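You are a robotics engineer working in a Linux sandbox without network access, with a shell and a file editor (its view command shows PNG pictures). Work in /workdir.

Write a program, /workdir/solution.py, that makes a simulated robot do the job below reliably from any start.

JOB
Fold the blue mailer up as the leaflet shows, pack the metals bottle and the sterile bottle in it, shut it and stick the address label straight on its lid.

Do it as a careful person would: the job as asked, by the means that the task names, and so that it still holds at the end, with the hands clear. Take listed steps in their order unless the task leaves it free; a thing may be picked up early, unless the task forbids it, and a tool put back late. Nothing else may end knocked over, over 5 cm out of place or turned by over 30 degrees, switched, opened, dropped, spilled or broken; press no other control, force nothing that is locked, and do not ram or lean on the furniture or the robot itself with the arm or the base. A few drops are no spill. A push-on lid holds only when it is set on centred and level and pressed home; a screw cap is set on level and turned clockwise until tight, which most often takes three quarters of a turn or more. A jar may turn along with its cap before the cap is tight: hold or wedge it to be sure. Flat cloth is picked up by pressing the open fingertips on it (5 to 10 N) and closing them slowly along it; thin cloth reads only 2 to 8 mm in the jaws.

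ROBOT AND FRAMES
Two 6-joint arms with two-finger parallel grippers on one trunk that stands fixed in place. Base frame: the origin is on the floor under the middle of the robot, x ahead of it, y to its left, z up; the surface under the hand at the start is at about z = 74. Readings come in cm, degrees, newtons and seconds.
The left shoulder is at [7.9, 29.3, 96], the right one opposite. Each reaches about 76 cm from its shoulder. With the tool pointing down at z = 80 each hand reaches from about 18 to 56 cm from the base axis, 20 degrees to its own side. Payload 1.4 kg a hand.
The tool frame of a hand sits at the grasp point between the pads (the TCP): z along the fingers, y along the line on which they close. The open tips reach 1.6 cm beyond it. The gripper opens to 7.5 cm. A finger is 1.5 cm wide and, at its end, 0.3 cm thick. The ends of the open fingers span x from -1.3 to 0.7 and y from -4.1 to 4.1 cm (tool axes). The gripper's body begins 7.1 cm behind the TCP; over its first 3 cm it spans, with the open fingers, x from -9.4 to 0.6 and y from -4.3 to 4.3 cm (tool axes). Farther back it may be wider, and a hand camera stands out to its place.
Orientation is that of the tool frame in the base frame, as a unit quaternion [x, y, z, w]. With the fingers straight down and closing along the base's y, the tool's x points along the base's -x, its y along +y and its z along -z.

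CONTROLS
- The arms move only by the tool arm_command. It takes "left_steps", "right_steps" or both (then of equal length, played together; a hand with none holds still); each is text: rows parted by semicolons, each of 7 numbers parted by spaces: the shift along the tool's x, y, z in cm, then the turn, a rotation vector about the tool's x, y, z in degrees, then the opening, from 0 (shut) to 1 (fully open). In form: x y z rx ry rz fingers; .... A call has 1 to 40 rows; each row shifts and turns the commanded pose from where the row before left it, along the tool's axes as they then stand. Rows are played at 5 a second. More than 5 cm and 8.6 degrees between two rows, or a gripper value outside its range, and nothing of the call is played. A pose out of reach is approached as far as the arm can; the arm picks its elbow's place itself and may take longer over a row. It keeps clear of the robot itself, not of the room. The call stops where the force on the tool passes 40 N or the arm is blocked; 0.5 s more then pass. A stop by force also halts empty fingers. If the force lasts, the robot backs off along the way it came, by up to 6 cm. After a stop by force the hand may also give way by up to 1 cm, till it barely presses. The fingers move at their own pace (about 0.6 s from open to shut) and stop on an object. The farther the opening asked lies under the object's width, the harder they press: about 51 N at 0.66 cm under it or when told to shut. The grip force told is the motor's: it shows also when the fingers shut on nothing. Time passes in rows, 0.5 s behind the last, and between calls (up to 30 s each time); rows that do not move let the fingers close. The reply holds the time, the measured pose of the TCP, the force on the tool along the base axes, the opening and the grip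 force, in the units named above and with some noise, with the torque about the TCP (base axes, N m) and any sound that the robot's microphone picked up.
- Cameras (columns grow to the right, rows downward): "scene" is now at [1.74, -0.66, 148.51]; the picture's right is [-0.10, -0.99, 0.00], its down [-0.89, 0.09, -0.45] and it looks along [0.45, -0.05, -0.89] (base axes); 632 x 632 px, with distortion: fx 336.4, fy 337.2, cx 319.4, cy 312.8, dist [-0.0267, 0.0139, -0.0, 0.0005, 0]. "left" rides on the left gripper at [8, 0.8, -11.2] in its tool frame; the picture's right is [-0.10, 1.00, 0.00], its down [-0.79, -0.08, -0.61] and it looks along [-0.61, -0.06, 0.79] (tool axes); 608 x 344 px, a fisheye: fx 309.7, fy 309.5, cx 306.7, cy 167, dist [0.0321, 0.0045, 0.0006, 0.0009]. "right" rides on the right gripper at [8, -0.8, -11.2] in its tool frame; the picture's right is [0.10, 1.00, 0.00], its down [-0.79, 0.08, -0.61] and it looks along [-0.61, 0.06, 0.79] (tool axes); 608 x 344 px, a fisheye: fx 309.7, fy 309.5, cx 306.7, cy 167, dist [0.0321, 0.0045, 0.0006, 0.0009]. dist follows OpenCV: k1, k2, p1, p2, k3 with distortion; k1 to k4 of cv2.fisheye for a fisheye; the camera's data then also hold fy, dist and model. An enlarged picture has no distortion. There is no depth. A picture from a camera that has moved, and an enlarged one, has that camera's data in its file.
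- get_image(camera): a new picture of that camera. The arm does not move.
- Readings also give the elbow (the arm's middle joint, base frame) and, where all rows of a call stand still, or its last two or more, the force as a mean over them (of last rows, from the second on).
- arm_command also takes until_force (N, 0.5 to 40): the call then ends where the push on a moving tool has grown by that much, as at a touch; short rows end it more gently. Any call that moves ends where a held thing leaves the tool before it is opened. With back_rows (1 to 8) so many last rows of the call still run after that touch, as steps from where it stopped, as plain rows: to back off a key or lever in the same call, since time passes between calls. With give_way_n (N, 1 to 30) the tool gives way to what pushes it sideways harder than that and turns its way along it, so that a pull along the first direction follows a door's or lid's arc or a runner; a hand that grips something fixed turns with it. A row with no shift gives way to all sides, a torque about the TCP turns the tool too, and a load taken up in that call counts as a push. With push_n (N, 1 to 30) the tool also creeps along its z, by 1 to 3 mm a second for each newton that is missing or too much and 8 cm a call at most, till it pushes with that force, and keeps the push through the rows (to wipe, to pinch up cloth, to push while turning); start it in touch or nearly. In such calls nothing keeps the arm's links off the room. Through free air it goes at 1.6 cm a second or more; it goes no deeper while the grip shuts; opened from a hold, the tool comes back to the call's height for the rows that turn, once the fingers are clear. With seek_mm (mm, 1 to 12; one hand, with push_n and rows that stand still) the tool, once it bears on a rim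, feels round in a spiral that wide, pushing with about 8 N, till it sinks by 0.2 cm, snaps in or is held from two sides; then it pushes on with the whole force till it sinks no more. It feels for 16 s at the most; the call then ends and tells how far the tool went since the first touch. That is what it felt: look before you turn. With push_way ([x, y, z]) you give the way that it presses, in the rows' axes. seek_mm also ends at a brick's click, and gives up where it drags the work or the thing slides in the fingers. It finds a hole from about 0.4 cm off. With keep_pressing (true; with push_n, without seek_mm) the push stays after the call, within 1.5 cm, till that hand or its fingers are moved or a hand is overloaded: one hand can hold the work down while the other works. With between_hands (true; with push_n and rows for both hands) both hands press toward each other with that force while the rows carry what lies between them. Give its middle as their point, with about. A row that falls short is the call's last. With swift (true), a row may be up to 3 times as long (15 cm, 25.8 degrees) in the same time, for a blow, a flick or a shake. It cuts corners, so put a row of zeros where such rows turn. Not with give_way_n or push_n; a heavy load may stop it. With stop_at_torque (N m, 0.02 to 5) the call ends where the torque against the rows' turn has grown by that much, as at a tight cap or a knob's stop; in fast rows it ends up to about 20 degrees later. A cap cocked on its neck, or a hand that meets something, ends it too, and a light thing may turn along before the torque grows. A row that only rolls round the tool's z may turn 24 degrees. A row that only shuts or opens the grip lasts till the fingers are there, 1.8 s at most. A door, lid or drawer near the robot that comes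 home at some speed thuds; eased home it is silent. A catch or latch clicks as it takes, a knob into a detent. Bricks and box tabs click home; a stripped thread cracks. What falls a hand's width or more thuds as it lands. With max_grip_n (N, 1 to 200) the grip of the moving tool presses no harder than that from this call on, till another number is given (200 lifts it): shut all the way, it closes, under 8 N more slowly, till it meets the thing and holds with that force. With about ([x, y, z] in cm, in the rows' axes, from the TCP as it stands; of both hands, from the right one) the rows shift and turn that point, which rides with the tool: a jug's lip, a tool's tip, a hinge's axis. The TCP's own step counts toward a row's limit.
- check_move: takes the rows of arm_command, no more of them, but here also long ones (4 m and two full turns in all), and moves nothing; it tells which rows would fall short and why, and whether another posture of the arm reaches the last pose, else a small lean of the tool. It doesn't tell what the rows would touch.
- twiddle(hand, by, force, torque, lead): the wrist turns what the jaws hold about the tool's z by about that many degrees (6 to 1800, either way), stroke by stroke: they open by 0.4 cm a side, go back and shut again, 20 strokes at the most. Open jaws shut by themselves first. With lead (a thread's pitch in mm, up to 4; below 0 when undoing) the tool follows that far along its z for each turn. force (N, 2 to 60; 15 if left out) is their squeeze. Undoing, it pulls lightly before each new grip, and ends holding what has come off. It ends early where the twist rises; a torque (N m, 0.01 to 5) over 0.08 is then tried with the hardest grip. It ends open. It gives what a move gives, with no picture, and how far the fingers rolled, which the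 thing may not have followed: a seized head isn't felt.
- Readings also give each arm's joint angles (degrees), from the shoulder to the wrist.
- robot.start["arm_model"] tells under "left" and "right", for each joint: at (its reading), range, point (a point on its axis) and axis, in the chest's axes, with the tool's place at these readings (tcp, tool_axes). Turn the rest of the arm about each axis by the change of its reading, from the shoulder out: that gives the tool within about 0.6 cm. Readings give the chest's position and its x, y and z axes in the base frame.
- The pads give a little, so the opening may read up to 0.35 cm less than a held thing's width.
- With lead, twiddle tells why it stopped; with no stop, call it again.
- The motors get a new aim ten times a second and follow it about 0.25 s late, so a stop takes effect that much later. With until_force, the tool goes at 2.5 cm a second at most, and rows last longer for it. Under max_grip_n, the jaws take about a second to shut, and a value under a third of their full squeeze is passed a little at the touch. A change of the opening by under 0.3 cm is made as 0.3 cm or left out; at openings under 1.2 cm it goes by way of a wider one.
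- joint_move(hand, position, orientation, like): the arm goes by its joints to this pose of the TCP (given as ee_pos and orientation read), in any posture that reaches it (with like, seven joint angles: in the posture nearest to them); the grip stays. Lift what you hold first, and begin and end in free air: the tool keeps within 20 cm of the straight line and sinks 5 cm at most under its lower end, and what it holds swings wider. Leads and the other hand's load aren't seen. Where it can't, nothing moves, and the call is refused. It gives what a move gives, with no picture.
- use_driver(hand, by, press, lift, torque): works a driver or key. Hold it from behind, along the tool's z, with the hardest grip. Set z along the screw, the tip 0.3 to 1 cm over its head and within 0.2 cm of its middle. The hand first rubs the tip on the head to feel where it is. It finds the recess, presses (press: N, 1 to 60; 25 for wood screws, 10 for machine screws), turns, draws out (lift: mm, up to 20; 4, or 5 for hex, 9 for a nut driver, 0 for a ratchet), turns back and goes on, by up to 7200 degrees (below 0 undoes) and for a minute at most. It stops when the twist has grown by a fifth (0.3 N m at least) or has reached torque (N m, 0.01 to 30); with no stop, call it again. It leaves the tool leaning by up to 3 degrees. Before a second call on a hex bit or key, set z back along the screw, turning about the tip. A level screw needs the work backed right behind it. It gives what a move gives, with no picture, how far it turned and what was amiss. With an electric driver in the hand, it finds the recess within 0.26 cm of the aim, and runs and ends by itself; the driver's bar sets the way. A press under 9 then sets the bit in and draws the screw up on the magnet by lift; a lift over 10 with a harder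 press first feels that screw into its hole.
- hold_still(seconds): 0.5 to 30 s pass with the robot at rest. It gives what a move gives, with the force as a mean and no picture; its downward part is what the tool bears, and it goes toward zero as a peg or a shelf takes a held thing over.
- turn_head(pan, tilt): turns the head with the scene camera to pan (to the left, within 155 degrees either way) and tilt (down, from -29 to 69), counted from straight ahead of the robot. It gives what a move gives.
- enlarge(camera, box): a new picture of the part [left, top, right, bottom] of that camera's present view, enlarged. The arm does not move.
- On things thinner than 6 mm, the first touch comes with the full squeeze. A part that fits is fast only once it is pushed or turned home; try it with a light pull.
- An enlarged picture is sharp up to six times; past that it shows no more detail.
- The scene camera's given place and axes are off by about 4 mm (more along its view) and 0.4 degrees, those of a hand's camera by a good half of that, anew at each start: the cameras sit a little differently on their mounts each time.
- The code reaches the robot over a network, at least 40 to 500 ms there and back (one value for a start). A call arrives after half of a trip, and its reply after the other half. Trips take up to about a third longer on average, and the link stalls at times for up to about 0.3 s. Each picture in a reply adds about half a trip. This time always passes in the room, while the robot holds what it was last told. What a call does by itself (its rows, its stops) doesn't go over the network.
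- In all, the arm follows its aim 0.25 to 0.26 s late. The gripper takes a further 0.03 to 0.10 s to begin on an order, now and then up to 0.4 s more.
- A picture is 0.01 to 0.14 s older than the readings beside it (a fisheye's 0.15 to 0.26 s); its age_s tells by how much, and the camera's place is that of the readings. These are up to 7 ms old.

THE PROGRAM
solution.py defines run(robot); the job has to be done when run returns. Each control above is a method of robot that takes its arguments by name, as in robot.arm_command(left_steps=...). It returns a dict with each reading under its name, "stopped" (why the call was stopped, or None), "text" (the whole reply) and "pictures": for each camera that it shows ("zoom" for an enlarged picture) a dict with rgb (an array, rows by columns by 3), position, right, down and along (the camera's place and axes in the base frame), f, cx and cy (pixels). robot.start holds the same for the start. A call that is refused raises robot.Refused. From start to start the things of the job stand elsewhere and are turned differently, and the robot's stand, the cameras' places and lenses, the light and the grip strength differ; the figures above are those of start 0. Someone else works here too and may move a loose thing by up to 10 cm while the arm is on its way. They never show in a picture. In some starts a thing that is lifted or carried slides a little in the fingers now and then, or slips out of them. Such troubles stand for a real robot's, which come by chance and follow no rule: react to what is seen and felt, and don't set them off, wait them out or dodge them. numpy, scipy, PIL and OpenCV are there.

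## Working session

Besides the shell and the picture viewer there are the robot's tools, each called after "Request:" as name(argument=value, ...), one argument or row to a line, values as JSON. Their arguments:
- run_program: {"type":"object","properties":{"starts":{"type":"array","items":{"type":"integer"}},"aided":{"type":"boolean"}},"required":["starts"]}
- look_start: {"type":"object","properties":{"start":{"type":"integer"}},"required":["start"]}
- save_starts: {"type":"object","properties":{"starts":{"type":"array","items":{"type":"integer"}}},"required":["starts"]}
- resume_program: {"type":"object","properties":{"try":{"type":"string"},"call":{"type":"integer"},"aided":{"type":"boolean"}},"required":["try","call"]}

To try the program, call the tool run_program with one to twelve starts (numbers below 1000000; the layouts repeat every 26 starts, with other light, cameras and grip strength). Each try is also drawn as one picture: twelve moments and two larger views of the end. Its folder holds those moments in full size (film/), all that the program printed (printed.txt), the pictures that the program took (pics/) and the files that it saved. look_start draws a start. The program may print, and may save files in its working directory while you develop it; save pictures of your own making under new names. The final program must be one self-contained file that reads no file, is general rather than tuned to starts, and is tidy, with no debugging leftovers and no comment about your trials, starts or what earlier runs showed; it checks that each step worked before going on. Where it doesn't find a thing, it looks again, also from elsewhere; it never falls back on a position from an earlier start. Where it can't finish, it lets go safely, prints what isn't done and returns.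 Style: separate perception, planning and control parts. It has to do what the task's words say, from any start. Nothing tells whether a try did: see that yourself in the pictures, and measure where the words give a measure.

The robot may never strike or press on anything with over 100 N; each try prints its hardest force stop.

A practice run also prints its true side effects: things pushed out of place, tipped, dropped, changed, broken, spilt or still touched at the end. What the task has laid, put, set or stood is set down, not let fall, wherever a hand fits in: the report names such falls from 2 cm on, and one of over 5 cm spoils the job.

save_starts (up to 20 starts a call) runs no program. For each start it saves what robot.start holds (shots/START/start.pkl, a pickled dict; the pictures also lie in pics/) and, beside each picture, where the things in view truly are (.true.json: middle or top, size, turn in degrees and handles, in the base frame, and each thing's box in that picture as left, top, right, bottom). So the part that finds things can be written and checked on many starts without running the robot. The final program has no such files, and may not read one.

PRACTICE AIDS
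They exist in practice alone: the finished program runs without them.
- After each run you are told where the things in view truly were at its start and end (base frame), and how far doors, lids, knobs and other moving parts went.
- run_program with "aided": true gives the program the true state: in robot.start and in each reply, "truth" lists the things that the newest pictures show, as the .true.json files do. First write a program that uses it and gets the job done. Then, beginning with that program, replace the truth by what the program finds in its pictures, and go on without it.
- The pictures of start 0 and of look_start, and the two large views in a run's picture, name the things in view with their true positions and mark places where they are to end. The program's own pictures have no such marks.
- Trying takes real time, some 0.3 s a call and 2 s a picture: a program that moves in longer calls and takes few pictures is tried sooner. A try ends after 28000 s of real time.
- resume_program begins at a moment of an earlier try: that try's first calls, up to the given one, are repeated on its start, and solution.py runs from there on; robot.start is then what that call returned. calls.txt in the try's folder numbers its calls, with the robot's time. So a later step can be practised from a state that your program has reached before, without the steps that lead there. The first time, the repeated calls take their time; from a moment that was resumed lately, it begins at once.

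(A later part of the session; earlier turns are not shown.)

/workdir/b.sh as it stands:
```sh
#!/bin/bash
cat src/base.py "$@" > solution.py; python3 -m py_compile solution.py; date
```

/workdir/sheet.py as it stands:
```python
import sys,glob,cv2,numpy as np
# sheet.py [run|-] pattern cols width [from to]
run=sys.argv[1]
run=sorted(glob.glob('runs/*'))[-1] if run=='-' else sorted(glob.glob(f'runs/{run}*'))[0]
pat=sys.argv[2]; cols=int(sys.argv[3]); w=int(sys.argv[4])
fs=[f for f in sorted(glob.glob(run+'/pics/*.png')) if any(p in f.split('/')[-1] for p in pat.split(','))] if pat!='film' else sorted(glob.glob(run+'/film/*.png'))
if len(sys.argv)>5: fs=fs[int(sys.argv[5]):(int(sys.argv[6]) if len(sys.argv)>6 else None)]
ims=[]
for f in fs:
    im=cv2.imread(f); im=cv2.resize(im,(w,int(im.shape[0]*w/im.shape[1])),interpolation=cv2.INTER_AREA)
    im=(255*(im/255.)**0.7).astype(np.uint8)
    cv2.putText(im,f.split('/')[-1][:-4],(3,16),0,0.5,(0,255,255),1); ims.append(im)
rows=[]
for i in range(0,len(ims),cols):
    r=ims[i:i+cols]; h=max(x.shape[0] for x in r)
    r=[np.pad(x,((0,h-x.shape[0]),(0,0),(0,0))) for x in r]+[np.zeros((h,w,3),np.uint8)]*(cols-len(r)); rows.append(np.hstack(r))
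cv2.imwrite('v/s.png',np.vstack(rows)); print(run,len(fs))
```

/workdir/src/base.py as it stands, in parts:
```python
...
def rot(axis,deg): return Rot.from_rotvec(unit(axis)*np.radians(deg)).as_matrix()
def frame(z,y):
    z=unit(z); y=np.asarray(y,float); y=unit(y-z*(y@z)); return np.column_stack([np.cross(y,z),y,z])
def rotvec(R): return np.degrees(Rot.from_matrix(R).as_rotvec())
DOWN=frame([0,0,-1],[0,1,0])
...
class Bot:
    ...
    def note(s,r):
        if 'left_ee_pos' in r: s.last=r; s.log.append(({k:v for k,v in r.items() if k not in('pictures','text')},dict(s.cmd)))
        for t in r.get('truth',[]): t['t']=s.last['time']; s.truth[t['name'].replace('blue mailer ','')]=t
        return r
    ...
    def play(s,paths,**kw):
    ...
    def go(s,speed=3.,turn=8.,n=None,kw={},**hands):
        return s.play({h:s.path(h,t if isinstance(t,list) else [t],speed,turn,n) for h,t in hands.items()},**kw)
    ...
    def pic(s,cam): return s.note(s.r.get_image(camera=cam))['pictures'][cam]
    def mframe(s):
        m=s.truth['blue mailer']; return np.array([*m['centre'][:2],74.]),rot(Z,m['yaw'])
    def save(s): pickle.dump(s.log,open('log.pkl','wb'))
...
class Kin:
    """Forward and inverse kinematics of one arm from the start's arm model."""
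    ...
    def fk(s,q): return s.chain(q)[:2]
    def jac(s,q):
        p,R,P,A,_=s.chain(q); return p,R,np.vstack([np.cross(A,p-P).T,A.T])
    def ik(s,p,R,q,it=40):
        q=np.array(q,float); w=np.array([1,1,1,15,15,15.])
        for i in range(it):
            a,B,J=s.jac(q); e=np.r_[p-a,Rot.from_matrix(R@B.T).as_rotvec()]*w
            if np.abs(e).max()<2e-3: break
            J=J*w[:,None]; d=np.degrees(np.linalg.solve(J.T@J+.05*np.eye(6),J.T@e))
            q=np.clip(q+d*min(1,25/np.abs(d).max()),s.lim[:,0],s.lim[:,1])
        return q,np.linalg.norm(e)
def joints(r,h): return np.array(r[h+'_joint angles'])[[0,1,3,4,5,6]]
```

Request:
run_program(
  starts=[20],
  aided=true,
)

```text
start 20: the program ran to its end; ended at 97 s after 29 calls; force stops 0; side effects: kit mailer is still touched; picture: runs/011_start20/film.png
truly, at the start (base frame, cm): blue mailer middle [37.1, 5.7, 74.1], turned -92.0 degrees; metals bottle middle [34.9, 36.2, 75.7], turned 122.0 degrees; blue mailer inside top [37.5, 5.6, 74.2], turned -92.0 degrees; sterile bottle middle [55.1, 32.0, 75.7], turned -4.0 degrees; address label middle [40.3, -43.4, 81.5], turned -75.0 degrees; blue mailer left inner wall middle [37.8, 23.2, 74.1], turned to 0.0 degrees (shut 90.0, open 0.0); blue mailer left wall top middle [37.7, 20.5, 74.1], turned to 0.0 degrees (shut 90.0, open 0.0); blue mailer right front ear middle [29.1, -5.7, 74.1], turned to -0.0 degrees (shut 90.0, open 0.0); blue mailer left front ear middle [29.9, 17.6, 74.1], turned to -0.0 degrees (shut 90.0, open 0.0); blue mailer left outer wall middle [37.6, 17.8, 74.1], turned to 0.0 degrees (shut 90.0, open 0.0); blue mailer right outer wall middle [36.7, -6.4, 74.1], turned to 0.0 degrees (shut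 90.0, open 0.0); blue mailer right wall top middle [36.6, -9.2, 74.1], turned to 0.0 degrees (shut 90.0, open 0.0); blue mailer right inner wall middle [36.5, -11.8, 74.1], turned to 0.0 degrees (shut 90.0, open 0.0); blue mailer left back ear middle [45.2, 17.0, 74.1], turned to 0.0 degrees (shut 90.0, open 0.0); blue mailer front wall middle [29.4, 5.9, 74.1], turned to 0.0 degrees (shut 90.0, open 0.0); blue mailer right back ear middle [44.3, -6.2, 74.1], turned to 0.0 degrees (shut 90.0, open 0.0)
truly, at the end (base frame, cm): blue mailer middle [37.2, 5.2, 74.1], turned -92.0 degrees; metals bottle middle [34.9, 36.2, 75.7], turned 122.0 degrees; blue mailer inside top [37.6, 5.2, 74.2], turned -92.0 degrees; sterile bottle middle [55.1, 32.0, 75.7], turned -4.0 degrees; address label middle [40.3, -43.4, 81.5], turned -75.0 degrees; blue mailer right inner wall middle [36.5, -12.3, 74.1], turned to -0.0 degrees (shut 90.0, open 0.0); blue mailer right wall top middle [36.6, -9.6, 74.1], turned to -0.0 degrees (shut 90.0, open 0.0); blue mailer left outer wall middle [37.6, 17.3, 74.1], turned to 0.0 degrees (shut 90.0, open 0.0); blue mailer right outer wall middle [36.7, -6.9, 74.1], turned to 0.0 degrees (shut 90.0, open 0.0); blue mailer left wall top middle [37.7, 20.0, 74.1], turned to -0.0 degrees (shut 90.0, open 0.0); blue mailer left back ear middle [45.2, 16.6, 74.1], turned to 0.0 degrees (shut 90.0, open 0.0); blue mailer left front ear middle [30.0, 17.1, 74.1], turned to 0.0 degrees (shut 90.0, open 0.0); blue mailer right front ear middle [29.1, -6.1, 74.1], turned to -0.0 degrees (shut 90.0, open 0.0); blue mailer back wall middle [45.0, 4.9, 74.1], turned to 0.0 degrees (shut 90.0, open 0.0); blue mailer left inner wall middle [37.8, 22.7,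 74.1], turned to -0.0 degrees (shut 90.0, open 0.0); blue mailer right back ear middle [44.4, -6.7, 74.1], turned to 0.0 degrees (shut 90.0, open 0.0)
truly, parts that move: blue mailer left inner wall turns from 90 (shut) to 0 (open) degrees: 0 at the start, 0 to 0 on the way, -0 at the end; blue mailer left wall top turns from 90 (shut) to 0 (open) degrees: 0 at the start, 0 to 0 on the way, -0 at the end; blue mailer right front ear turns from 90 (shut) to 0 (open) degrees: -0 at the start, -0 to -0 on the way, -0 at the end; blue mailer left front ear turns from 90 (shut) to 0 (open) degrees: -0 at the start, -0 to -0 on the way, 0 at the end; blue mailer left outer wall turns from 90 (shut) to 0 (open) degrees: 0 at the start, 0 to 0 on the way, 0 at the end; blue mailer right outer wall turns from 90 (shut) to 0 (open) degrees: 0 at the start, 0 to 0 on the way, 0 at the end; blue mailer right wall top turns from 90 (shut) to 0 (open) degrees: 0 at the start, 0 to 0 on the way, -0 at the end; blue mailer right inner wall turns from 90 (shut) to 0 (open) degrees: 0 at the start, 0 to 0 on the way, -0 at the end
down [21.69  0.51  0.03] [-0.4 -0.1  1.6] [0.0, -0.0, -0.0] [37.1, 5.6] 0
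in [20.18  0.38 -0.01] [-3.1 -5.9  4.6] [-0.0, -0.0, -0.0] [37.1, 5.5] 0
up [19.05 -0.52  0.7 ] [-0.2 -0.2 -1.9] [0.0, -0.0, -0.0] [37.1, 5.5] 0
up [18.84 -0.5   2.19] [ 0.8 -0.3 -3.3] [0.0, -0.0, -0.0] [37.1, 5.5] 0
up [17.9  -0.46  3.69] [ 0.6 -1.7 -2.3] [0.0, -0.0, -0.0] [37.1, 5.5] 0
up [16.37 -0.24  4.76] [-0.4  0.2 -2. ] [0.0, -0.0, -0.0] [37.1, 5.5] 0
push [14.3  -0.09  5.41] [-4.6 -2.9  0.3] [0.0, -0.0, -0.0] [37.1, 5.5] 0
push [12.79 -0.38  4.17] [-3.  -2.6  0.6] [0.0, -0.0, -0.0] [37.1, 5.5] 0
push [9.88 0.03 3.52] [-3.4 -3.3  0.3] [0.0, -0.0, -0.0] [37.1, 5.5] 0
  rel [18.18 -0.68  1.25] [ 4.1  2.4 -1.7] [0.0, -0.0, -0.0] [37.1, 5.5] 0
   later [0.0, -0.0, -0.0]
push [8.1  0.34 3.22] [-4.5 -2.8  0.4] [0.0, -0.0, -0.0] [37.2, 5.4] 0
  rel [18.31 -0.59  1.4 ] [ 3.4  1.5 -1.5] [0.0, -0.0, -0.0] [37.2, 5.4] 0
   later [0.0, -0.0, -0.0]
push [7.11 0.27 2.19] [-4.2 -2.9  1. ] [0.0, -0.0, -0.0] [37.2, 5.4] 0
  rel [18.26 -0.6   1.39] [ 3.2  0.7 -1.1] [0.0, -0.0, -0.0] [37.2, 5.3] 0
   later [0.0, -0.0, -0.0]
   later [0.0, -0.0, -0.0]
```

```bash
cd /workdir; python3 sheet.py - zoom 5 320
```

```text
runs/011_start20 5
```

View /workdir/v/s.png

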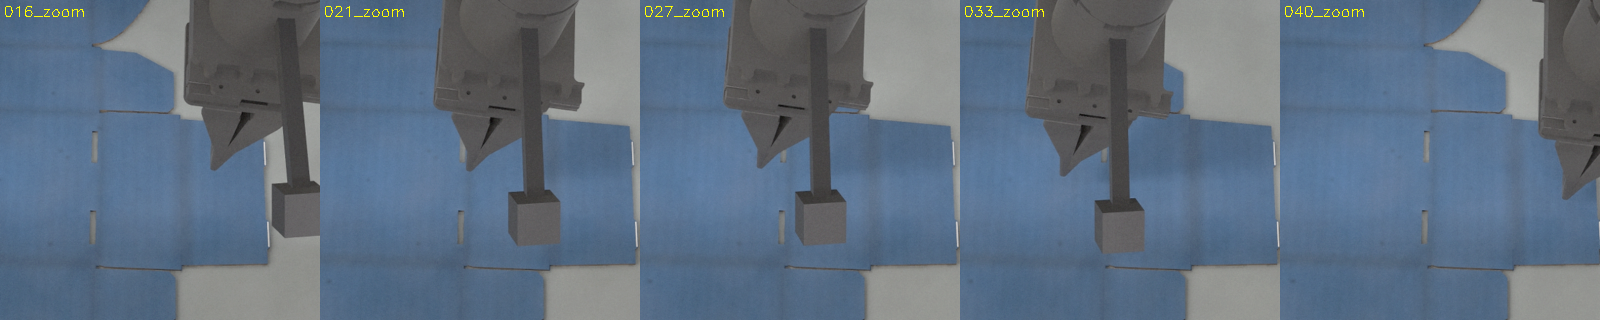

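```bash
cd /workdir; cat > exp/e5.py <<'E'
def run(robot):
    b=Bot(robot); rng=np.random.default_rng(0)
    K={h:Kin(robot.start,h) for h in('left','right')}
    for cen,tilt in [(([36,18,88],[36,-18,88]),0),(([46,12,86],[46,-12,86]),.6)]:
        b.go(left=(cen[0],frame(-Z-tilt*Y,Y),0),right=(cen[1],frame(-Z+tilt*Y,Y),0))
        q0={h:K[h].ik(*b.cmd[h],joints(b.last,h))[0] for h in K}
        for i in range(45):
            s=[.6,1.5,3][i%3]
            b.go(n=[1,3,6][(i//3)%3] if s<3 else 4,**{h:K[h].fk(q0[h]+rng.uniform(-s,s,6)*[.7,.7,.7,1,1,1]*(1 if i%3 else .7)) for h in K}) if i%3!=0 else b.go(n=2,**{h:K[h].fk(K[h].ik(*b.cmd[h],q0[h])[0]+rng.uniform(-.5,.5,6)) for h in K})
        b.note(robot.hold_still(seconds=10))
    b.save()
E
sed -i 's/n=\[1,3,6\]/n=[2,3,6]/' exp/e5.py; ./b.sh exp/e5.py
```

```text
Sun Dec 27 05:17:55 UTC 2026
```

Request:
run_program(
  starts=[20,3],
)

```text
start 20: the program ran to its end; ended at 163 s after 94 calls; force stops 0; side effects: none; picture: runs/012_start20/film.png
truly, at the start (base frame, cm): blue mailer middle [37.1, 5.7, 74.1], turned -92.0 degrees; metals bottle middle [34.9, 36.2, 75.7], turned 122.0 degrees; blue mailer inside top [37.5, 5.6, 74.2], turned -92.0 degrees; sterile bottle middle [55.1, 32.0, 75.7], turned -4.0 degrees; address label middle [40.3, -43.4, 81.5], turned -75.0 degrees; blue mailer left inner wall middle [37.8, 23.2, 74.1], turned to 0.0 degrees (shut 90.0, open 0.0); blue mailer left wall top middle [37.7, 20.5, 74.1], turned to 0.0 degrees (shut 90.0, open 0.0); blue mailer right front ear middle [29.1, -5.7, 74.1], turned to -0.0 degrees (shut 90.0, open 0.0); blue mailer left front ear middle [29.9, 17.6, 74.1], turned to -0.0 degrees (shut 90.0, open 0.0); blue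 mailer left outer wall middle [37.6, 17.8, 74.1], turned to 0.0 degrees (shut 90.0, open 0.0); blue mailer right outer wall middle [36.7, -6.4, 74.1], turned to 0.0 degrees (shut 90.0, open 0.0); blue mailer right wall top middle [36.6, -9.2, 74.1], turned to 0.0 degrees (shut 90.0, open 0.0); blue mailer right inner wall middle [36.5, -11.8, 74.1], turned to 0.0 degrees (shut 90.0, open 0.0); blue mailer left back ear middle [45.2, 17.0, 74.1], turned to 0.0 degrees (shut 90.0, open 0.0); blue mailer front wall middle [29.4, 5.9, 74.1], turned to 0.0 degrees (shut 90.0, open 0.0); blue mailer right back ear middle [44.3, -6.2, 74.1], turned to 0.0 degrees (shut 90.0, open 0.0)
truly, at the end (base frame, cm): blue mailer middle [37.1, 5.7, 74.1], turned -92.0 degrees; metals bottle middle [34.9, 36.2, 75.7], turned 122.0 degrees; blue mailer inside top [37.5, 5.6, 74.2], turned -92.0 degrees; sterile bottle middle [55.1, 32.0, 75.7], turned -4.0 degrees; address label middle [40.3, -43.4, 81.5], turned -75.0 degrees; blue mailer right back ear middle [44.3, -6.2, 74.1], turned to 0.0 degrees (shut 90.0, open 0.0); blue mailer left back ear middle [45.2, 17.0, 74.1], turned to 0.0 degrees (shut 90.0, open 0.0); blue mailer back wall middle [44.9, 5.4, 74.1], turned to -0.0 degrees (shut 90.0, open 0.0); blue mailer left lid wing middle [53.2, 15.7, 74.1], turned to 0.0 degrees (shut 90.0, open 0.0); blue mailer right inner wall middle [36.5, -11.8, 74.1], turned to 0.0 degrees (shut 90.0, open 0.0); blue mailer right wall top middle [36.6, -9.2, 74.1], turned to 0.0 degrees (shut 90.0, open 0.0); blue mailer right lid wing middle [52.4, -5.5, 74.1], turned to 0.0 degrees (shut 90.0, open 0.0); blue mailer right outer wall middle [36.7, -6.4, 74.1], turned to 0.0 degrees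 (shut 90.0, open 0.0); blue mailer lid middle [52.6, 5.1, 74.1], turned to -0.0 degrees (shut 90.0, open 0.0); blue mailer left outer wall middle [37.6, 17.8, 74.1], turned to 0.0 degrees (shut 90.0, open 0.0); blue mailer left wall top middle [37.7, 20.5, 74.1], turned to 0.0 degrees (shut 90.0, open 0.0)
truly, parts that move: blue mailer left inner wall turns from 90 (shut) to 0 (open) degrees: 0 at the start, 0 to 0 on the way, 0 at the end; blue mailer left wall top turns from 90 (shut) to 0 (open) degrees: 0 at the start, 0 to 0 on the way, 0 at the end; blue mailer right front ear turns from 90 (shut) to 0 (open) degrees: -0 at the start, -0 to -0 on the way, -0 at the end; blue mailer left front ear turns from 90 (shut) to 0 (open) degrees: -0 at the start, -0 to -0 on the way, -0 at the end; blue mailer left outer wall turns from 90 (shut) to 0 (open) degrees: 0 at the start, 0 to 0 on the way, 0 at the end; blue mailer right outer wall turns from 90 (shut) to 0 (open) degrees: 0 at the start, 0 to 0 on the way, 0 at the end; blue mailer right wall top turns from 90 (shut) to 0 (open) degrees: 0 at the start, 0 to 0 on the way, 0 at the end; blue mailer right inner wall turns from 90 (shut) to 0 (open) degrees: 0 at the start, 0 to 0 on the way, 0 at the end

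start 3: the program ran to its end; ended at 150 s after 94 calls; force stops 0; side effects: none; picture: runs/012_start3/film.png
truly, at the start (base frame, cm): blue mailer middle [46.2, -5.0, 74.1], turned 95.0 degrees; metals bottle middle [33.2, 21.1, 75.7], turned -41.0 degrees; blue mailer inside top [45.8, -5.0, 74.2], turned 95.0 degrees; sterile bottle middle [43.4, 32.2, 75.7], turned 148.0 degrees; address label middle [32.9, -32.7, 81.5], turned -109.0 degrees; blue mailer lid middle [30.8, -6.3, 74.1], turned to -0.0 degrees (shut 90.0, open 0.0); blue mailer left lid wing middle [31.5, -16.9, 74.1], turned to 0.0 degrees (shut 90.0, open 0.0); blue mailer back wall middle [38.5, -5.6, 74.1], turned to -0.0 degrees (shut 90.0, open 0.0); blue mailer tuck flap middle [23.5, -6.9, 74.1], turned to -0.0 degrees (shut 90.0, open 0.0); blue mailer left back ear middle [39.6, -17.2, 74.1], turned to 0.0 degrees (shut 90.0, open 0.0); blue mailer right lid wing middle [29.7, 4.2, 74.1], turned to 0.0 degrees (shut 90.0, open 0.0); blue mailer left outer wall middle [47.3, -17.0, 74.1], turned to 0.0 degrees (shut 90.0, open 0.0); blue mailer left wall top middle [47.5, -19.8, 74.1], turned to 0.0 degrees (shut 90.0, open 0.0); blue mailer right back ear middle [37.6, 6.0, 74.1], turned to 0.0 degrees (shut 90.0, open 0.0); blue mailer left inner wall middle [47.7, -22.4, 74.1], turned to 0.0 degrees (shut 90.0, open 0.0); label feeder middle [37.0, -34.1, 77.7], turned -109.0 degrees
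truly, at the end (base frame, cm): blue mailer middle [46.2, -5.0, 74.1], turned 95.0 degrees; metals bottle middle [33.2, 21.1, 75.7], turned -41.0 degrees; blue mailer inside top [45.8, -5.0, 74.2], turned 95.0 degrees; sterile bottle middle [43.4, 32.2, 75.7], turned 148.0 degrees; address label middle [32.9, -32.7, 81.5], turned -109.0 degrees; blue mailer right inner wall middle [44.7, 12.5, 74.1], turned to 0.0 degrees (shut 90.0, open 0.0); blue mailer right wall top middle [45.0, 9.8, 74.1], turned to 0.0 degrees (shut 90.0, open 0.0); blue mailer left outer wall middle [47.3, -17.0, 74.1], turned to 0.0 degrees (shut 90.0, open 0.0); blue mailer right outer wall middle [45.2, 7.1, 74.1], turned to 0.0 degrees (shut 90.0, open 0.0); blue mailer left back ear middle [39.6, -17.2, 74.1], turned to 0.0 degrees (shut 90.0, open 0.0); blue mailer left wall top middle [47.5, -19.8, 74.1], turned to 0.0 degrees (shut 90.0, open 0.0); blue mailer back wall middle [38.5, -5.6, 74.1], turned to -0.0 degrees (shut 90.0, open 0.0); blue mailer right front ear middle [52.9, 7.3, 74.1], turned to -0.0 degrees (shut 90.0, open 0.0); blue mailer left front ear middle [54.9, -15.9, 74.1], turned to -0.0 degrees (shut 90.0, open 0.0); blue mailer right back ear middle [37.6, 6.0, 74.1], turned to 0.0 degrees (shut 90.0, open 0.0); blue mailer front wall middle [54.0, -4.3, 74.1], turned to 0.0 degrees (shut 90.0, open 0.0)
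truly, parts that move: blue mailer lid turns from 90 (shut) to 0 (open) degrees: -0 at the start, -0 to -0 on the way, -0 at the end; blue mailer left lid wing turns from 90 (shut) to 0 (open) degrees: 0 at the start, 0 to 0 on the way, 0 at the end; blue mailer back wall turns from 90 (shut) to 0 (open) degrees: -0 at the start, -0 to -0 on the way, -0 at the end; blue mailer tuck flap turns from 90 (shut) to 0 (open) degrees: -0 at the start, -0 to -0 on the way, -0 at the end; blue mailer left back ear turns from 90 (shut) to 0 (open) degrees: 0 at the start, 0 to 0 on the way, 0 at the end; blue mailer right lid wing turns from 90 (shut) to 0 (open) degrees: 0 at the start, 0 to 0 on the way, 0 at the end; blue mailer left outer wall turns from 90 (shut) to 0 (open) degrees: 0 at the start, 0 to 0 on the way, 0 at the end; blue mailer left wall top turns from 90 (shut) to 0 (open) degrees: 0 at the start, 0 to 0 on the way, 0 at the end
```

```bash
cd /workdir; cat > t2.py <<'E'
exec(open('src/base.py').read())
import sys
from PIL import Image
rows=[]
for run,s in [('012_start20',20),('012_start3',3)]:
  st=pickle.load(open(f'shots/{s}/start.pkl','rb')); log=pickle.load(open(f'runs/{run}/log.pkl','rb'))
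  for h in('left','right'):
    k=Kin(st,h); E=[];T=[];Q=[];QC=[]
    for r,c in log[1:]:
        q=joints(r,h); qc,e=k.ik(*c[h],q); p,R,J=k.jac(q); J=J.copy(); J[:3]/=100
        tau=J.T@np.r_[r[h+'_wrist_force'],r[h+'_wrist_torque']]
        E.append(q-qc); T.append(tau); Q.append(q); QC.append(qc)
    E,T,Q,QC=map(np.array,(E,T,Q,QC))
    print(run,h)
    ims=[]
    for j in range(6):
        A=np.c_[np.radians(E[:,j]),np.ones(len(E))]; x=np.linalg.lstsq(A,T[:,j],rcond=None)[0]
        dq=np.r_[0,np.diff(Q[:,j])]; 
        o=f' j{j} kp {x[0]:.1f} off {x[1]:.2f} res {np.std(A@x-T[:,j]):.3f}'
        for sl in (slice(1,46),slice(48,None)):
            up=E[sl,j][dq[sl]>.25]; dn=E[sl,j][dq[sl]<-.25]
            o+=f' | up {up.mean():.2f}±{up.std():.2f} dn {dn.mean():.2f}±{dn.std():.2f}'
        print(o)
        im=np.full((200,260,3),255,np.uint8); cv2.line(im,(0,100),(260,100),(200,200,200)); cv2.line(im,(130,0),(130,200),(200,200,200))
        for i in range(1,len(E)):
            x0=QC[i,j]-Q[i-1,j]
            cv2.circle(im,(int(130+x0*30),int(100+E[i,j]*55)),2,(255,0,0) if i<47 else (0,0,255),-1)
        ims.append(im)
    rows.append(np.hstack(ims))
cv2.imwrite('v/a.png',np.vstack(rows))
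E
python3 t2.py
```

```text
012_start20 left
 j0 kp 28.5 off 0.04 res 0.349 | up -0.45±0.07 dn 0.32±0.13 | up -0.33±0.08 dn 0.33±0.09
 j1 kp 4.1 off 0.08 res 0.462 | up -1.11±0.04 dn 1.28±0.00 | up -1.38±0.19 dn nan±nan
 j2 kp 47.7 off 0.00 res 0.585 | up -0.79±0.17 dn 0.98±0.18 | up -0.07±0.83 dn 1.05±0.42
 j3 kp -2.9 off -0.01 res 0.596 | up -0.68±0.28 dn 0.89±0.20 | up -0.70±0.30 dn 0.81±0.25
 j4 kp 1.8 off 0.01 res 0.139 | up -0.80±0.13 dn 0.63±0.14 | up -0.83±0.13 dn 1.01±0.18
 j5 kp 3.0 off -0.00 res 0.050 | up -0.93±0.13 dn 0.93±0.16 | up -0.81±0.14 dn 1.03±0.19
012_start20 right
 j0 kp 28.9 off 0.13 res 0.312 | up -0.55±0.14 dn 0.37±0.17 | up -0.48±0.12 dn 0.49±0.10
 j1 kp 3.9 off 0.07 res 0.393 | up -1.37±0.00 dn 1.21±0.07 | up -1.71±0.10 dn nan±nan
 j2 kp 41.7 off -0.19 res 0.512 | up -0.67±0.20 dn 1.14±0.18 | up 0.18±0.35 dn 1.51±0.49
 j3 kp 8.1 off 0.16 res 0.528 | up -0.95±0.14 dn 0.90±0.26 | up -1.12±0.43 dn 0.70±0.28
 j4 kp 0.7 off -0.03 res 0.136 | up -0.86±0.11 dn 0.89±0.16 | up -0.84±0.14 dn 1.30±0.16
 j5 kp 3.0 off 0.01 res 0.047 | up -0.80±0.26 dn 0.65±0.13 | up -0.71±0.11 dn 0.67±0.19
012_start3 left
 j0 kp 24.6 off 0.03 res 0.329 | up -0.49±0.14 dn 0.42±0.16 | up -0.44±0.21 dn 0.34±0.16
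 j1 kp 3.9 off 0.04 res 0.475 | up -1.03±0.24 dn 1.37±0.11 | up -1.30±0.04 dn 2.14±0.00
 j2 kp 55.9 off 0.09 res 0.538 | up -0.80±0.21 dn 0.75±0.21 | up -0.68±0.20 dn 0.62±0.20
 j3 kp 1.3 off 0.01 res 0.593 | up -0.57±0.32 dn 0.83±0.25 | up -0.48±0.32 dn 0.91±0.31
 j4 kp 2.9 off 0.01 res 0.131 | up -0.86±0.18 dn 0.77±0.08 | up -0.90±0.12 dn 1.05±0.14
 j5 kp 3.2 off -0.00 res 0.050 | up -0.88±0.12 dn 1.01±0.12 | up -0.80±0.13 dn 1.00±0.12
012_start3 right
 j0 kp 33.5 off 0.12 res 0.306 | up -0.56±0.15 dn 0.33±0.11 | up -0.51±0.09 dn 0.39±0.11
 j1 kp -0.0 off 0.05 res 0.456 | up -1.16±0.00 dn 1.46±0.00 | up -1.62±0.00 dn nan±nan
 j2 kp 51.0 off -0.33 res 0.574 | up -0.45±0.04 dn 1.31±0.26 | up 0.22±0.48 dn 1.52±0.31
 j3 kp 9.9 off 0.15 res 0.591 | up -0.98±0.18 dn 0.62±0.21 | up -1.11±0.29 dn 0.40±0.55
 j4 kp 0.7 off -0.01 res 0.127 | up -0.83±0.22 dn 0.70±0.15 | up -0.71±0.15 dn 1.13±0.13
 j5 kp 3.2 off 0.00 res 0.049 | up -1.00±0.10 dn 0.87±0.19 | up -0.82±0.21 dn 0.88±0.23/workdir/t2.py:22: RuntimeWarning: Mean of empty slice.
  o+=f' | up {up.mean():.2f}±{up.std():.2f} dn {dn.mean():.2f}±{dn.std():.2f}'
numpy/_core/_methods.py:144: RuntimeWarning: invalid value encountered in scalar divide
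  ret = ret.dtype.type(ret / rcount)
numpy/_core/_methods.py:222: RuntimeWarning: Degrees of freedom <= 0 for slice
  ret = _var(a, axis=axis, dtype=dtype, out=out, ddof=ddof,
numpy/_core/_methods.py:180: RuntimeWarning: invalid value encountered in divide
  arrmean = um.true_divide(arrmean, div, out=arrmean,
numpy/_core/_methods.py:214: RuntimeWarning: invalid value encountered in scalar divide
  ret = ret.dtype.type(ret / rcount)
```

View /workdir/v/a.png

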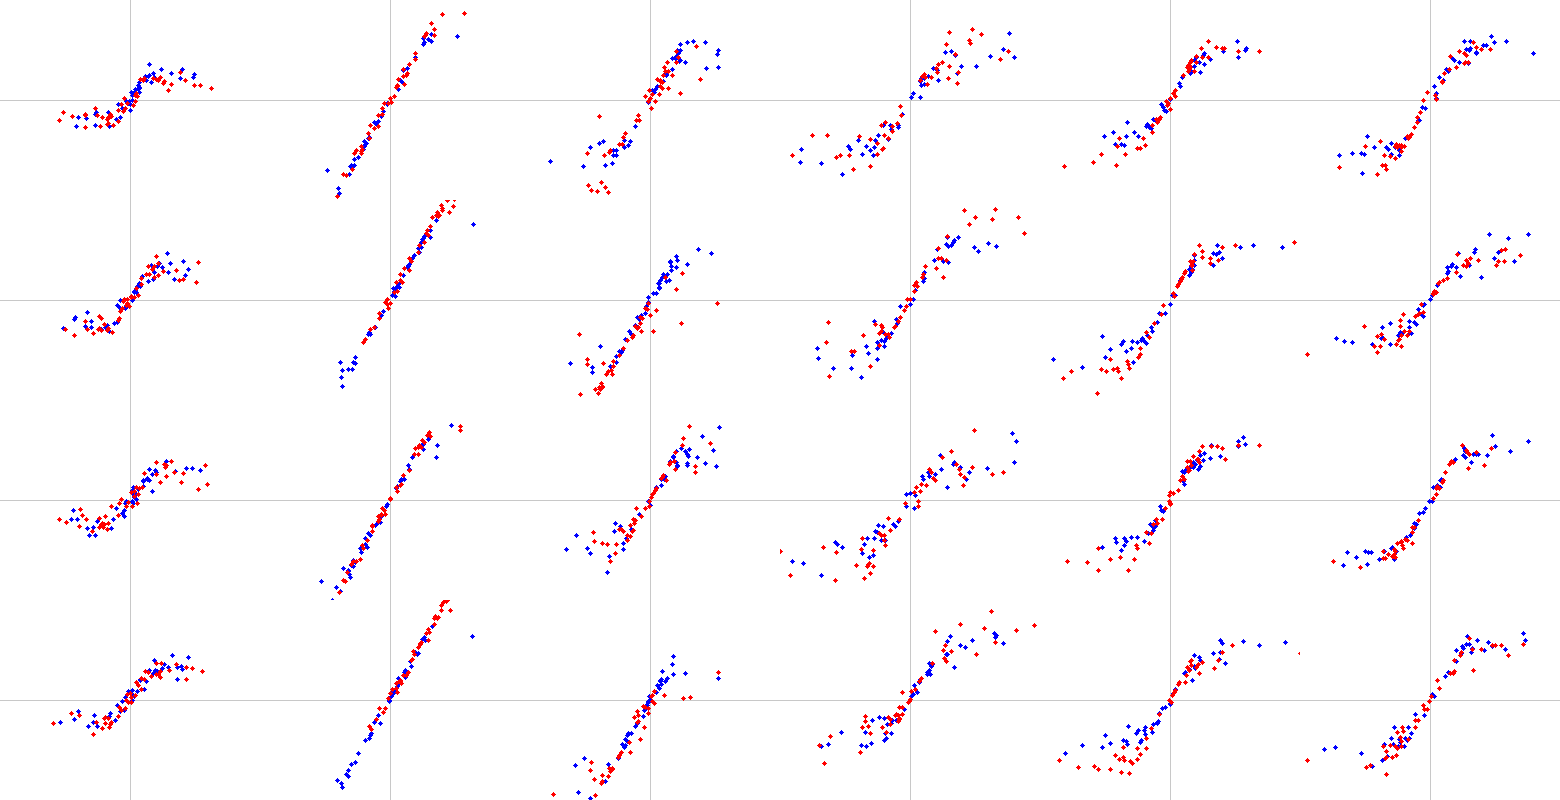

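```bash
cd /workdir; cat >> src/base.py <<'E'
KP=np.array([80,80,80,10,10,10.])
class Arm:
    def __init__(s,start,h):
        s.h=h; s.k=Kin(start,h); s.read(start); s.qc=s.q.copy(); s.goal=s.q.copy(); s.F=np.zeros(3)
        s.up=np.array([.48,1.4,.7,.8,.82,.85]); s.dn=-np.array([.38,1.4,1.,.8,.85,.85]); s.sg=np.zeros(6)
        s.op=min(1,start[h+'_opening']/7.5); s.pose=s.k.fk(s.q)
    def read(s,r):
        s.p=np.array(r[s.h+'_ee_pos']); s.R=Rot.from_quat(r[s.h+'_orientation']).as_matrix()
        s.q=s.k.ik(s.p,s.R,joints(r,s.h))[0]; s.f=np.array(r[s.h+'_wrist_force']); s.opening=r[s.h+'_opening']
    @property
    def tip(s): return s.p+1.6*s.R[:,2]
    def plan(s,way):
        """way: list of (p,R,o,F) a row -> commanded joints a row"""
        out=[]; q=s.goal.copy(); qh=s.q.copy(); sg=s.sg.copy(); s.moved=np.zeros(6)
        for p,R,o,F in way:
            q,e=s.k.ik(p,R,q)
            if e>.3: print('UNREACH',s.h,p,round(e,2),q.round(0))
            d=q-qh; m=np.abs(d)>.06; new=np.where(m,np.sign(d),sg); s.moved=np.where(new==sg,s.moved,0)+np.where(m,np.abs(d),0); sg=new; qh=np.where(m,q,qh)
            qc=q+np.where(sg>0,s.up,np.where(sg<0,s.dn,0))
            if np.any(F):
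                P,Q,J=s.k.jac(q); Jt=J[:3]+np.cross(J[3:].T,1.6*Q[:,2]).T
                qc=qc+np.degrees(Jt.T@F/100/KP)
            out.append((np.clip(qc,s.k.lim[:,0]+.3,s.k.lim[:,1]-.3),o))
        s.goal=q; s.sg=sg; s.pose=(way[-1][0],way[-1][1]); s.F=way[-1][3]
        return out
    def learn(s,q0):
        e=s.qc-s.q; ok=(s.moved>.5)&(np.abs(s.q-q0)>.3)
        s.up=np.where(ok&(s.sg>0),s.up+.6*np.clip(e-s.up,-.6,.6),s.up); s.dn=np.where(ok&(s.sg<0),s.dn+.6*np.clip(e-s.dn,-.6,.6),s.dn)
class Bot2(Bot):
    def __init__(s,robot):
        s.a={h:Arm(robot.start,h) for h in('left','right')}
        Bot.__init__(s,robot)
    def note(s,r):
        if 'left_ee_pos' in r:
            for a in s.a.values(): a.read(r)
        return Bot.note(s,r)
    def way(s,h,targets,speed,turn,n):
        a=s.a[h]; p,R=a.pose; o=a.op; F=a.F; out=[]
        for t in targets:
            q,Q=np.asarray(t[0],float),t[1]; o2=t[2] if len(t)>2 and t[2] is not None else o
            F2=np.asarray(t[3],float) if len(t)>3 else np.zeros(3)
            rv=rotvec(R.T@Q); ta,tb=p+1.6*R[:,2],q+1.6*Q[:,2]
            k=n or max(1,int(np.ceil(max(np.linalg.norm(q-p)/speed,np.linalg.norm(rv)/turn,np.linalg.norm(F2-F)/4)-1e-6)))
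            for i in range(1,k+1):
                Ri=R@Rot.from_rotvec(np.radians(rv)*i/k).as_matrix()
                out.append((ta+(tb-ta)*i/k-1.6*Ri[:,2],Ri,o+(o2-o)*i/k,F+(F2-F)*i/k))
            p,R,o,F=q,Q,o2,F2
        return out
    def go(s,speed=2.,turn=5.,n=None,kw={},free=False,**hands):
        paths={}; q0={h:s.a[h].q.copy() for h in hands}
        for h,t in hands.items():
            a=s.a[h]; pl=a.plan(s.way(h,t if isinstance(t,list) else [t],speed,turn,n))
            paths[h]=[(*a.k.fk(q),o) for q,o in pl]; a.qc=pl[-1][0]; a.op=pl[-1][1]
        r=s.play(paths,**kw)
        if free:
            for h in hands: s.a[h].learn(q0[h])
        return r
    def fix(s,*hs,tol=.1):
        for i in range(3):
            t={h:(*s.a[h].pose,None,s.a[h].F) for h in hs if np.linalg.norm(s.a[h].p-s.a[h].pose[0])>tol}
            if not t: break
            s.go(n=2,free=True,**t)
    def err(s,h):
        a=s.a[h]; return '%s err %s %s'%(h[0],a.p-a.pose[0],(a.q-a.goal).round(1))
def at(tip,R,o=None,F=(0,0,0)): return (np.asarray(tip,float)-1.6*R[:,2],R,o,np.asarray(F,float))
E
cat > exp/e6.py <<'E'
def run(robot):
    b=Bot2(robot); rng=np.random.default_rng(1)
    c,M=b.mframe(); out=[]
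    for h,sg in(('right',-1),('left',1)):
        o='left' if h=='right' else 'right'
        b.go(free=True,**{o:([25,-sg*42,100],DOWN)})
        for i in range(9):
            while 1:
                R=rot(Z,rng.uniform(-50,50)-sg*20)@rot(X,rng.uniform(-15,40)*-sg)@rot(Y,rng.uniform(-25,15))@DOWN
                P=c+M@np.array([rng.uniform(-8,8),rng.uniform(-2,10),rng.uniform(8,14)])+R[:,0]*[1,1,0]*-3
                q,e=b.a[h].k.ik(P,R,b.a[h].q,100)
                if e<.01 and (np.minimum(q-b.a[h].k.lim[:,0],b.a[h].k.lim[:,1]-q)>6).all(): break
            b.go(free=True,**{h:(P,R,1)}); print(b.err(h))
            b.go(free=True,speed=.5,**{h:(P+rng.uniform(-2,2,3),R,1)}); print('   ',b.err(h)) if i%3==0 else 0
            b.note(robot.hold_still(seconds=.5))
            out.append((h,dict(b.pic(h)),{k:v for k,v in b.last.items() if k!='pictures'},b.a[h].sg.copy()))
    pickle.dump(out,open('cal.pkl','wb'))
E
./b.sh exp/e6.py
```

```text
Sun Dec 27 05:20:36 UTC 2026
```

Request:
run_program(
  starts=[20,13],
  aided=true,
)

```text
start 20: the program crashed; ended at 45 s after 26 calls; force stops 0; side effects: none; picture: runs/013_start20/film.png
truly, at the start (base frame, cm): blue mailer middle [37.1, 5.7, 74.1], turned -92.0 degrees; metals bottle middle [34.9, 36.2, 75.7], turned 122.0 degrees; blue mailer inside top [37.5, 5.6, 74.2], turned -92.0 degrees; sterile bottle middle [55.1, 32.0, 75.7], turned -4.0 degrees; address label middle [40.3, -43.4, 81.5], turned -75.0 degrees; blue mailer left inner wall middle [37.8, 23.2, 74.1], turned to 0.0 degrees (shut 90.0, open 0.0); blue mailer left wall top middle [37.7, 20.5, 74.1], turned to 0.0 degrees (shut 90.0, open 0.0); blue mailer right front ear middle [29.1, -5.7, 74.1], turned to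 -0.0 degrees (shut 90.0, open 0.0); blue mailer left front ear middle [29.9, 17.6, 74.1], turned to -0.0 degrees (shut 90.0, open 0.0); blue mailer left outer wall middle [37.6, 17.8, 74.1], turned to 0.0 degrees (shut 90.0, open 0.0); blue mailer right outer wall middle [36.7, -6.4, 74.1], turned to 0.0 degrees (shut 90.0, open 0.0); blue mailer right wall top middle [36.6, -9.2, 74.1], turned to 0.0 degrees (shut 90.0, open 0.0); blue mailer right inner wall middle [36.5, -11.8, 74.1], turned to 0.0 degrees (shut 90.0, open 0.0); blue mailer left back ear middle [45.2, 17.0, 74.1], turned to 0.0 degrees (shut 90.0, open 0.0); blue mailer front wall middle [29.4, 5.9, 74.1], turned to 0.0 degrees (shut 90.0, open 0.0); blue mailer right back ear middle [44.3, -6.2, 74.1], turned to 0.0 degrees (shut 90.0, open 0.0)
truly, at the end (base frame, cm): blue mailer middle [37.1, 5.7, 74.1], turned -92.0 degrees; metals bottle middle [34.9, 36.2, 75.7], turned 122.0 degrees; blue mailer inside top [37.5, 5.6, 74.2], turned -92.0 degrees; sterile bottle middle [55.1, 32.0, 75.7], turned -4.0 degrees; address label middle [40.3, -43.4, 81.5], turned -75.0 degrees; blue mailer right outer wall middle [36.7, -6.4, 74.1], turned to 0.0 degrees (shut 90.0, open 0.0); blue mailer right back ear middle [44.3, -6.2, 74.1], turned to 0.0 degrees (shut 90.0, open 0.0); blue mailer right wall top middle [36.6, -9.2, 74.1], turned to 0.0 degrees (shut 90.0, open 0.0); blue mailer back wall middle [44.9, 5.4, 74.1], turned to -0.0 degrees (shut 90.0, open 0.0); blue mailer right inner wall middle [36.5, -11.8, 74.1], turned to 0.0 degrees (shut 90.0, open 0.0); blue mailer right front ear middle [29.1, -5.7, 74.1], turned to -0.0 degrees (shut 90.0, open 0.0); blue mailer front wall middle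 [29.4, 5.9, 74.1], turned to 0.0 degrees (shut 90.0, open 0.0); blue mailer right lid wing middle [52.4, -5.5, 74.1], turned to 0.0 degrees (shut 90.0, open 0.0); blue mailer lid middle [52.6, 5.1, 74.1], turned to -0.0 degrees (shut 90.0, open 0.0); blue mailer left back ear middle [45.2, 17.0, 74.1], turned to 0.0 degrees (shut 90.0, open 0.0); blue mailer left outer wall middle [37.6, 17.8, 74.1], turned to 0.0 degrees (shut 90.0, open 0.0)
truly, parts that move: blue mailer left inner wall turns from 90 (shut) to 0 (open) degrees: 0 at the start, 0 to 0 on the way, 0 at the end; blue mailer left wall top turns from 90 (shut) to 0 (open) degrees: 0 at the start, 0 to 0 on the way, 0 at the end; blue mailer right front ear turns from 90 (shut) to 0 (open) degrees: -0 at the start, -0 to -0 on the way, -0 at the end; blue mailer left front ear turns from 90 (shut) to 0 (open) degrees: -0 at the start, -0 to -0 on the way, -0 at the end; blue mailer left outer wall turns from 90 (shut) to 0 (open) degrees: 0 at the start, 0 to 0 on the way, 0 at the end; blue mailer right outer wall turns from 90 (shut) to 0 (open) degrees: 0 at the start, 0 to 0 on the way, 0 at the end; blue mailer right wall top turns from 90 (shut) to 0 (open) degrees: 0 at the start, 0 to 0 on the way, 0 at the end; blue mailer right inner wall turns from 90 (shut) to 0 (open) degrees: 0 at the start, 0 to 0 on the way, 0 at the end
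r err [-0.24 -0.36 -0.65] [-0.1  0.7  0.   0.8  0.5 -0.2]
    r err [0.09 0.23 0.09] [ 0.2 -0.2  0.4 -1.1  0.   0.1]
r err [0.05 0.32 0.49] [ 0.1 -0.6  0.5 -1.2 -0.6 -1. ]
r err [-0.04 -0.28  0.04] [-0.2 -0.3  0.3  0.4  0.3  0.7]
r err [ 0.01  0.18 -0.04] [ 0.   0.1 -0.1 -0.3 -0.2  0.9]
    r err [-0.03 -0.34 -0.22] [-0.1  0.3 -0.   0.5  0.6  0.5]
r err [-0.16 -0.11 -0.13] [-0.1  0.2 -0.1  0.3 -0.4 -1. ]
r err [-0.2  -0.31  0.11] [-0.1 -0.5  0.5  0.5  0.3  0.6]
Traceback (most recent call last):
  File "solution.py", line 190, in run
    b.go(free=True,**{h:(P,R,1)}); print(b.err(h))
    ~~~~^^^^^^^^^^^^^^^^^^^^^^^^^
  File "solution.py", line 166, in go
    r=s.play(paths,**kw)
  File "solution.py", line 43, in play
    r=s.note(s.r.arm_command(**args,**kw))
             ~~~~~~~~~~~~~~~^^^^^^^^^^^^^
Refused: row 1 steps farther than a row can; nothing moved

start 13: the program crashed; ended at 33 s after 26 calls; force stops 0; side effects: none; picture: runs/013_start13/film.png
truly, at the start (base frame, cm): blue mailer middle [38.0, -8.0, 74.1], turned -113.0 degrees; metals bottle middle [52.8, 17.8, 75.7], turned 162.0 degrees; blue mailer inside top [38.4, -8.1, 74.2], turned -113.0 degrees; sterile bottle middle [41.1, 19.8, 75.7], turned 123.0 degrees; address label middle [41.7, -36.9, 81.5], turned -80.0 degrees; blue mailer right outer wall middle [33.2, -19.1, 74.1], turned to 0.0 degrees (shut 90.0, open 0.0); blue mailer right wall top middle [32.2, -21.6, 74.1], turned to 0.0 degrees (shut 90.0, open 0.0); blue mailer right inner wall middle [31.1, -24.1, 74.1], turned to 0.0 degrees (shut 90.0, open 0.0); blue mailer right back ear middle [40.4, -21.7, 74.1], turned to 0.0 degrees (shut 90.0, open 0.0); blue mailer right front ear middle [26.4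, -15.6, 74.1], turned to -0.0 degrees (shut 90.0, open 0.0); blue mailer back wall middle [45.2, -11.1, 74.1], turned to -0.0 degrees (shut 90.0, open 0.0); blue mailer front wall middle [30.9, -4.9, 74.1], turned to 0.0 degrees (shut 90.0, open 0.0); blue mailer right lid wing middle [48.2, -23.9, 74.1], turned to 0.0 degrees (shut 90.0, open 0.0); label feeder middle [46.0, -36.1, 77.7], turned -80.0 degrees; blue mailer lid middle [52.3, -14.1, 74.1], turned to -0.0 degrees (shut 90.0, open 0.0); blue mailer left outer wall middle [42.8, 3.1, 74.1], turned to 0.0 degrees (shut 90.0, open 0.0)
truly, at the end (base frame, cm): blue mailer middle [38.0, -8.0, 74.1], turned -113.0 degrees; metals bottle middle [52.8, 17.8, 75.7], turned 162.0 degrees; blue mailer inside top [38.4, -8.1, 74.2], turned -113.0 degrees; sterile bottle middle [41.1, 19.8, 75.7], turned 123.0 degrees; address label middle [41.7, -36.9, 81.5], turned -80.0 degrees; blue mailer left back ear middle [49.7, -0.3, 74.1], turned to 0.0 degrees (shut 90.0, open 0.0); blue mailer back wall middle [45.2, -11.1, 74.1], turned to -0.0 degrees (shut 90.0, open 0.0); blue mailer left lid wing middle [56.6, -4.5, 74.1], turned to 0.0 degrees (shut 90.0, open 0.0); blue mailer lid middle [52.3, -14.1, 74.1], turned to -0.0 degrees (shut 90.0, open 0.0); blue mailer left outer wall middle [42.8, 3.1, 74.1], turned to 0.0 degrees (shut 90.0, open 0.0); blue mailer left wall top middle [43.9, 5.6, 74.1], turned to 0.0 degrees (shut 90.0, open 0.0); blue mailer left inner wall middle [45.0, 8.1, 74.1], turned to 0.0 degrees (shut 90.0, open 0.0); blue mailer tuck flap middle [59.0, -17.1, 74.1], turned to -0.0 degrees (shut 90.0, open 0.0); blue mailer left front ear middle [35.7, 5.7, 74.1], turned to -0.0 degrees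 (shut 90.0, open 0.0); blue mailer right lid wing middle [48.2, -23.9, 74.1], turned to 0.0 degrees (shut 90.0, open 0.0); blue mailer right back ear middle [40.4, -21.7, 74.1], turned to 0.0 degrees (shut 90.0, open 0.0)
truly, parts that move: blue mailer right outer wall turns from 90 (shut) to 0 (open) degrees: 0 at the start, 0 to 0 on the way, 0 at the end; blue mailer right wall top turns from 90 (shut) to 0 (open) degrees: 0 at the start, 0 to 0 on the way, 0 at the end; blue mailer right inner wall turns from 90 (shut) to 0 (open) degrees: 0 at the start, 0 to 0 on the way, 0 at the end; blue mailer right back ear turns from 90 (shut) to 0 (open) degrees: 0 at the start, 0 to 0 on the way, 0 at the end; blue mailer right front ear turns from 90 (shut) to 0 (open) degrees: -0 at the start, -0 to -0 on the way, -0 at the end; blue mailer back wall turns from 90 (shut) to 0 (open) degrees: -0 at the start, -0 to -0 on the way, -0 at the end; blue mailer front wall turns from 90 (shut) to 0 (open) degrees: 0 at the start, 0 to 0 on the way, 0 at the end; blue mailer right lid wing turns from 90 (shut) to 0 (open) degrees: 0 at the start, 0 to 0 on the way, 0 at the end
r err [-0.55 -0.45 -0.49] [-0.1  0.3  0.3  1.2  1.3  0.3]
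    r err [0.   0.06 0.  ] [ 0.1 -0.   0.1 -0.1 -0.1 -0.2]
r err [0.07 0.23 0.16] [ 0.2 -0.1 -0.1 -0.4 -0.4 -1.2]
r err [-0.07  0.16 -0.04] [ 0.1 -0.2  0.4 -0.4 -0.2  0.4]
r err [-0.07 -0.26 -0.15] [-0.2  0.4 -0.4  0.7  0.3 -0.7]
    r err [-0.11  0.21  0.3 ] [ 0.1 -0.3  0.   0.2 -0.4  0.8]
r err [-0.31 -0.13 -0.04] [ 0.   0.  -0.1  1.   0.3  0. ]
r err [0.44 0.37 0.42] [ 0.1 -1.   0.9 -2.  -0.2  0.9]
UNREACH right [49.27 -5.74 86.76] 0.3 [ 20.  81.   2.  88.  56. -17.]
UNREACH right [48.67 -4.94 86.51] 2.51 [ 22.  83.   2.  88.  61. -15.]
UNREACH right [48.06 -4.14 86.26] 32.57 [ 25. 118.   2.  88.  66. -13.]
UNREACH right [47.46 -3.33 85.99] 32.83 [ 27. 118.   2.  88.  70. -10.]
UNREACH right [46.85 -2.52 85.72] 33.0 [ 30. 118.   2.  88.  75.  -8.]
UNREACH right [46.24 -1.71 85.44] 33.03 [ 32. 118.   2.  88.  80.  -6.]
UNREACH right [45.63 -0.9  85.14] 32.94 [ 35. 118.   2.  88.  85.  -4.]
UNREACH right [45.03 -0.08 84.84] 32.71 [ 38. 118.   2.  88.  90.  -2.]
UNREACH right [44.42  0.73 84.53] 32.34 [ 40. 118.   2.  88.  95.   1.]
Traceback (most recent call last):
  File "solution.py", line 190, in run
    b.go(free=True,**{h:(P,R,1)}); print(b.err(h))
    ~~~~^^^^^^^^^^^^^^^^^^^^^^^^^
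  File "solution.py", line 166, in go
    r=s.play(paths,**kw)
  File "solution.py", line 43, in play
    r=s.note(s.r.arm_command(**args,**kw))
             ~~~~~~~~~~~~~~~^^^^^^^^^^^^^
Refused: row 2 steps farther than a row can; nothing moved
```

```bash
cd /workdir; python3 sheet.py - right,left 5 320 2
```

```text
runs/013_start20 6
```

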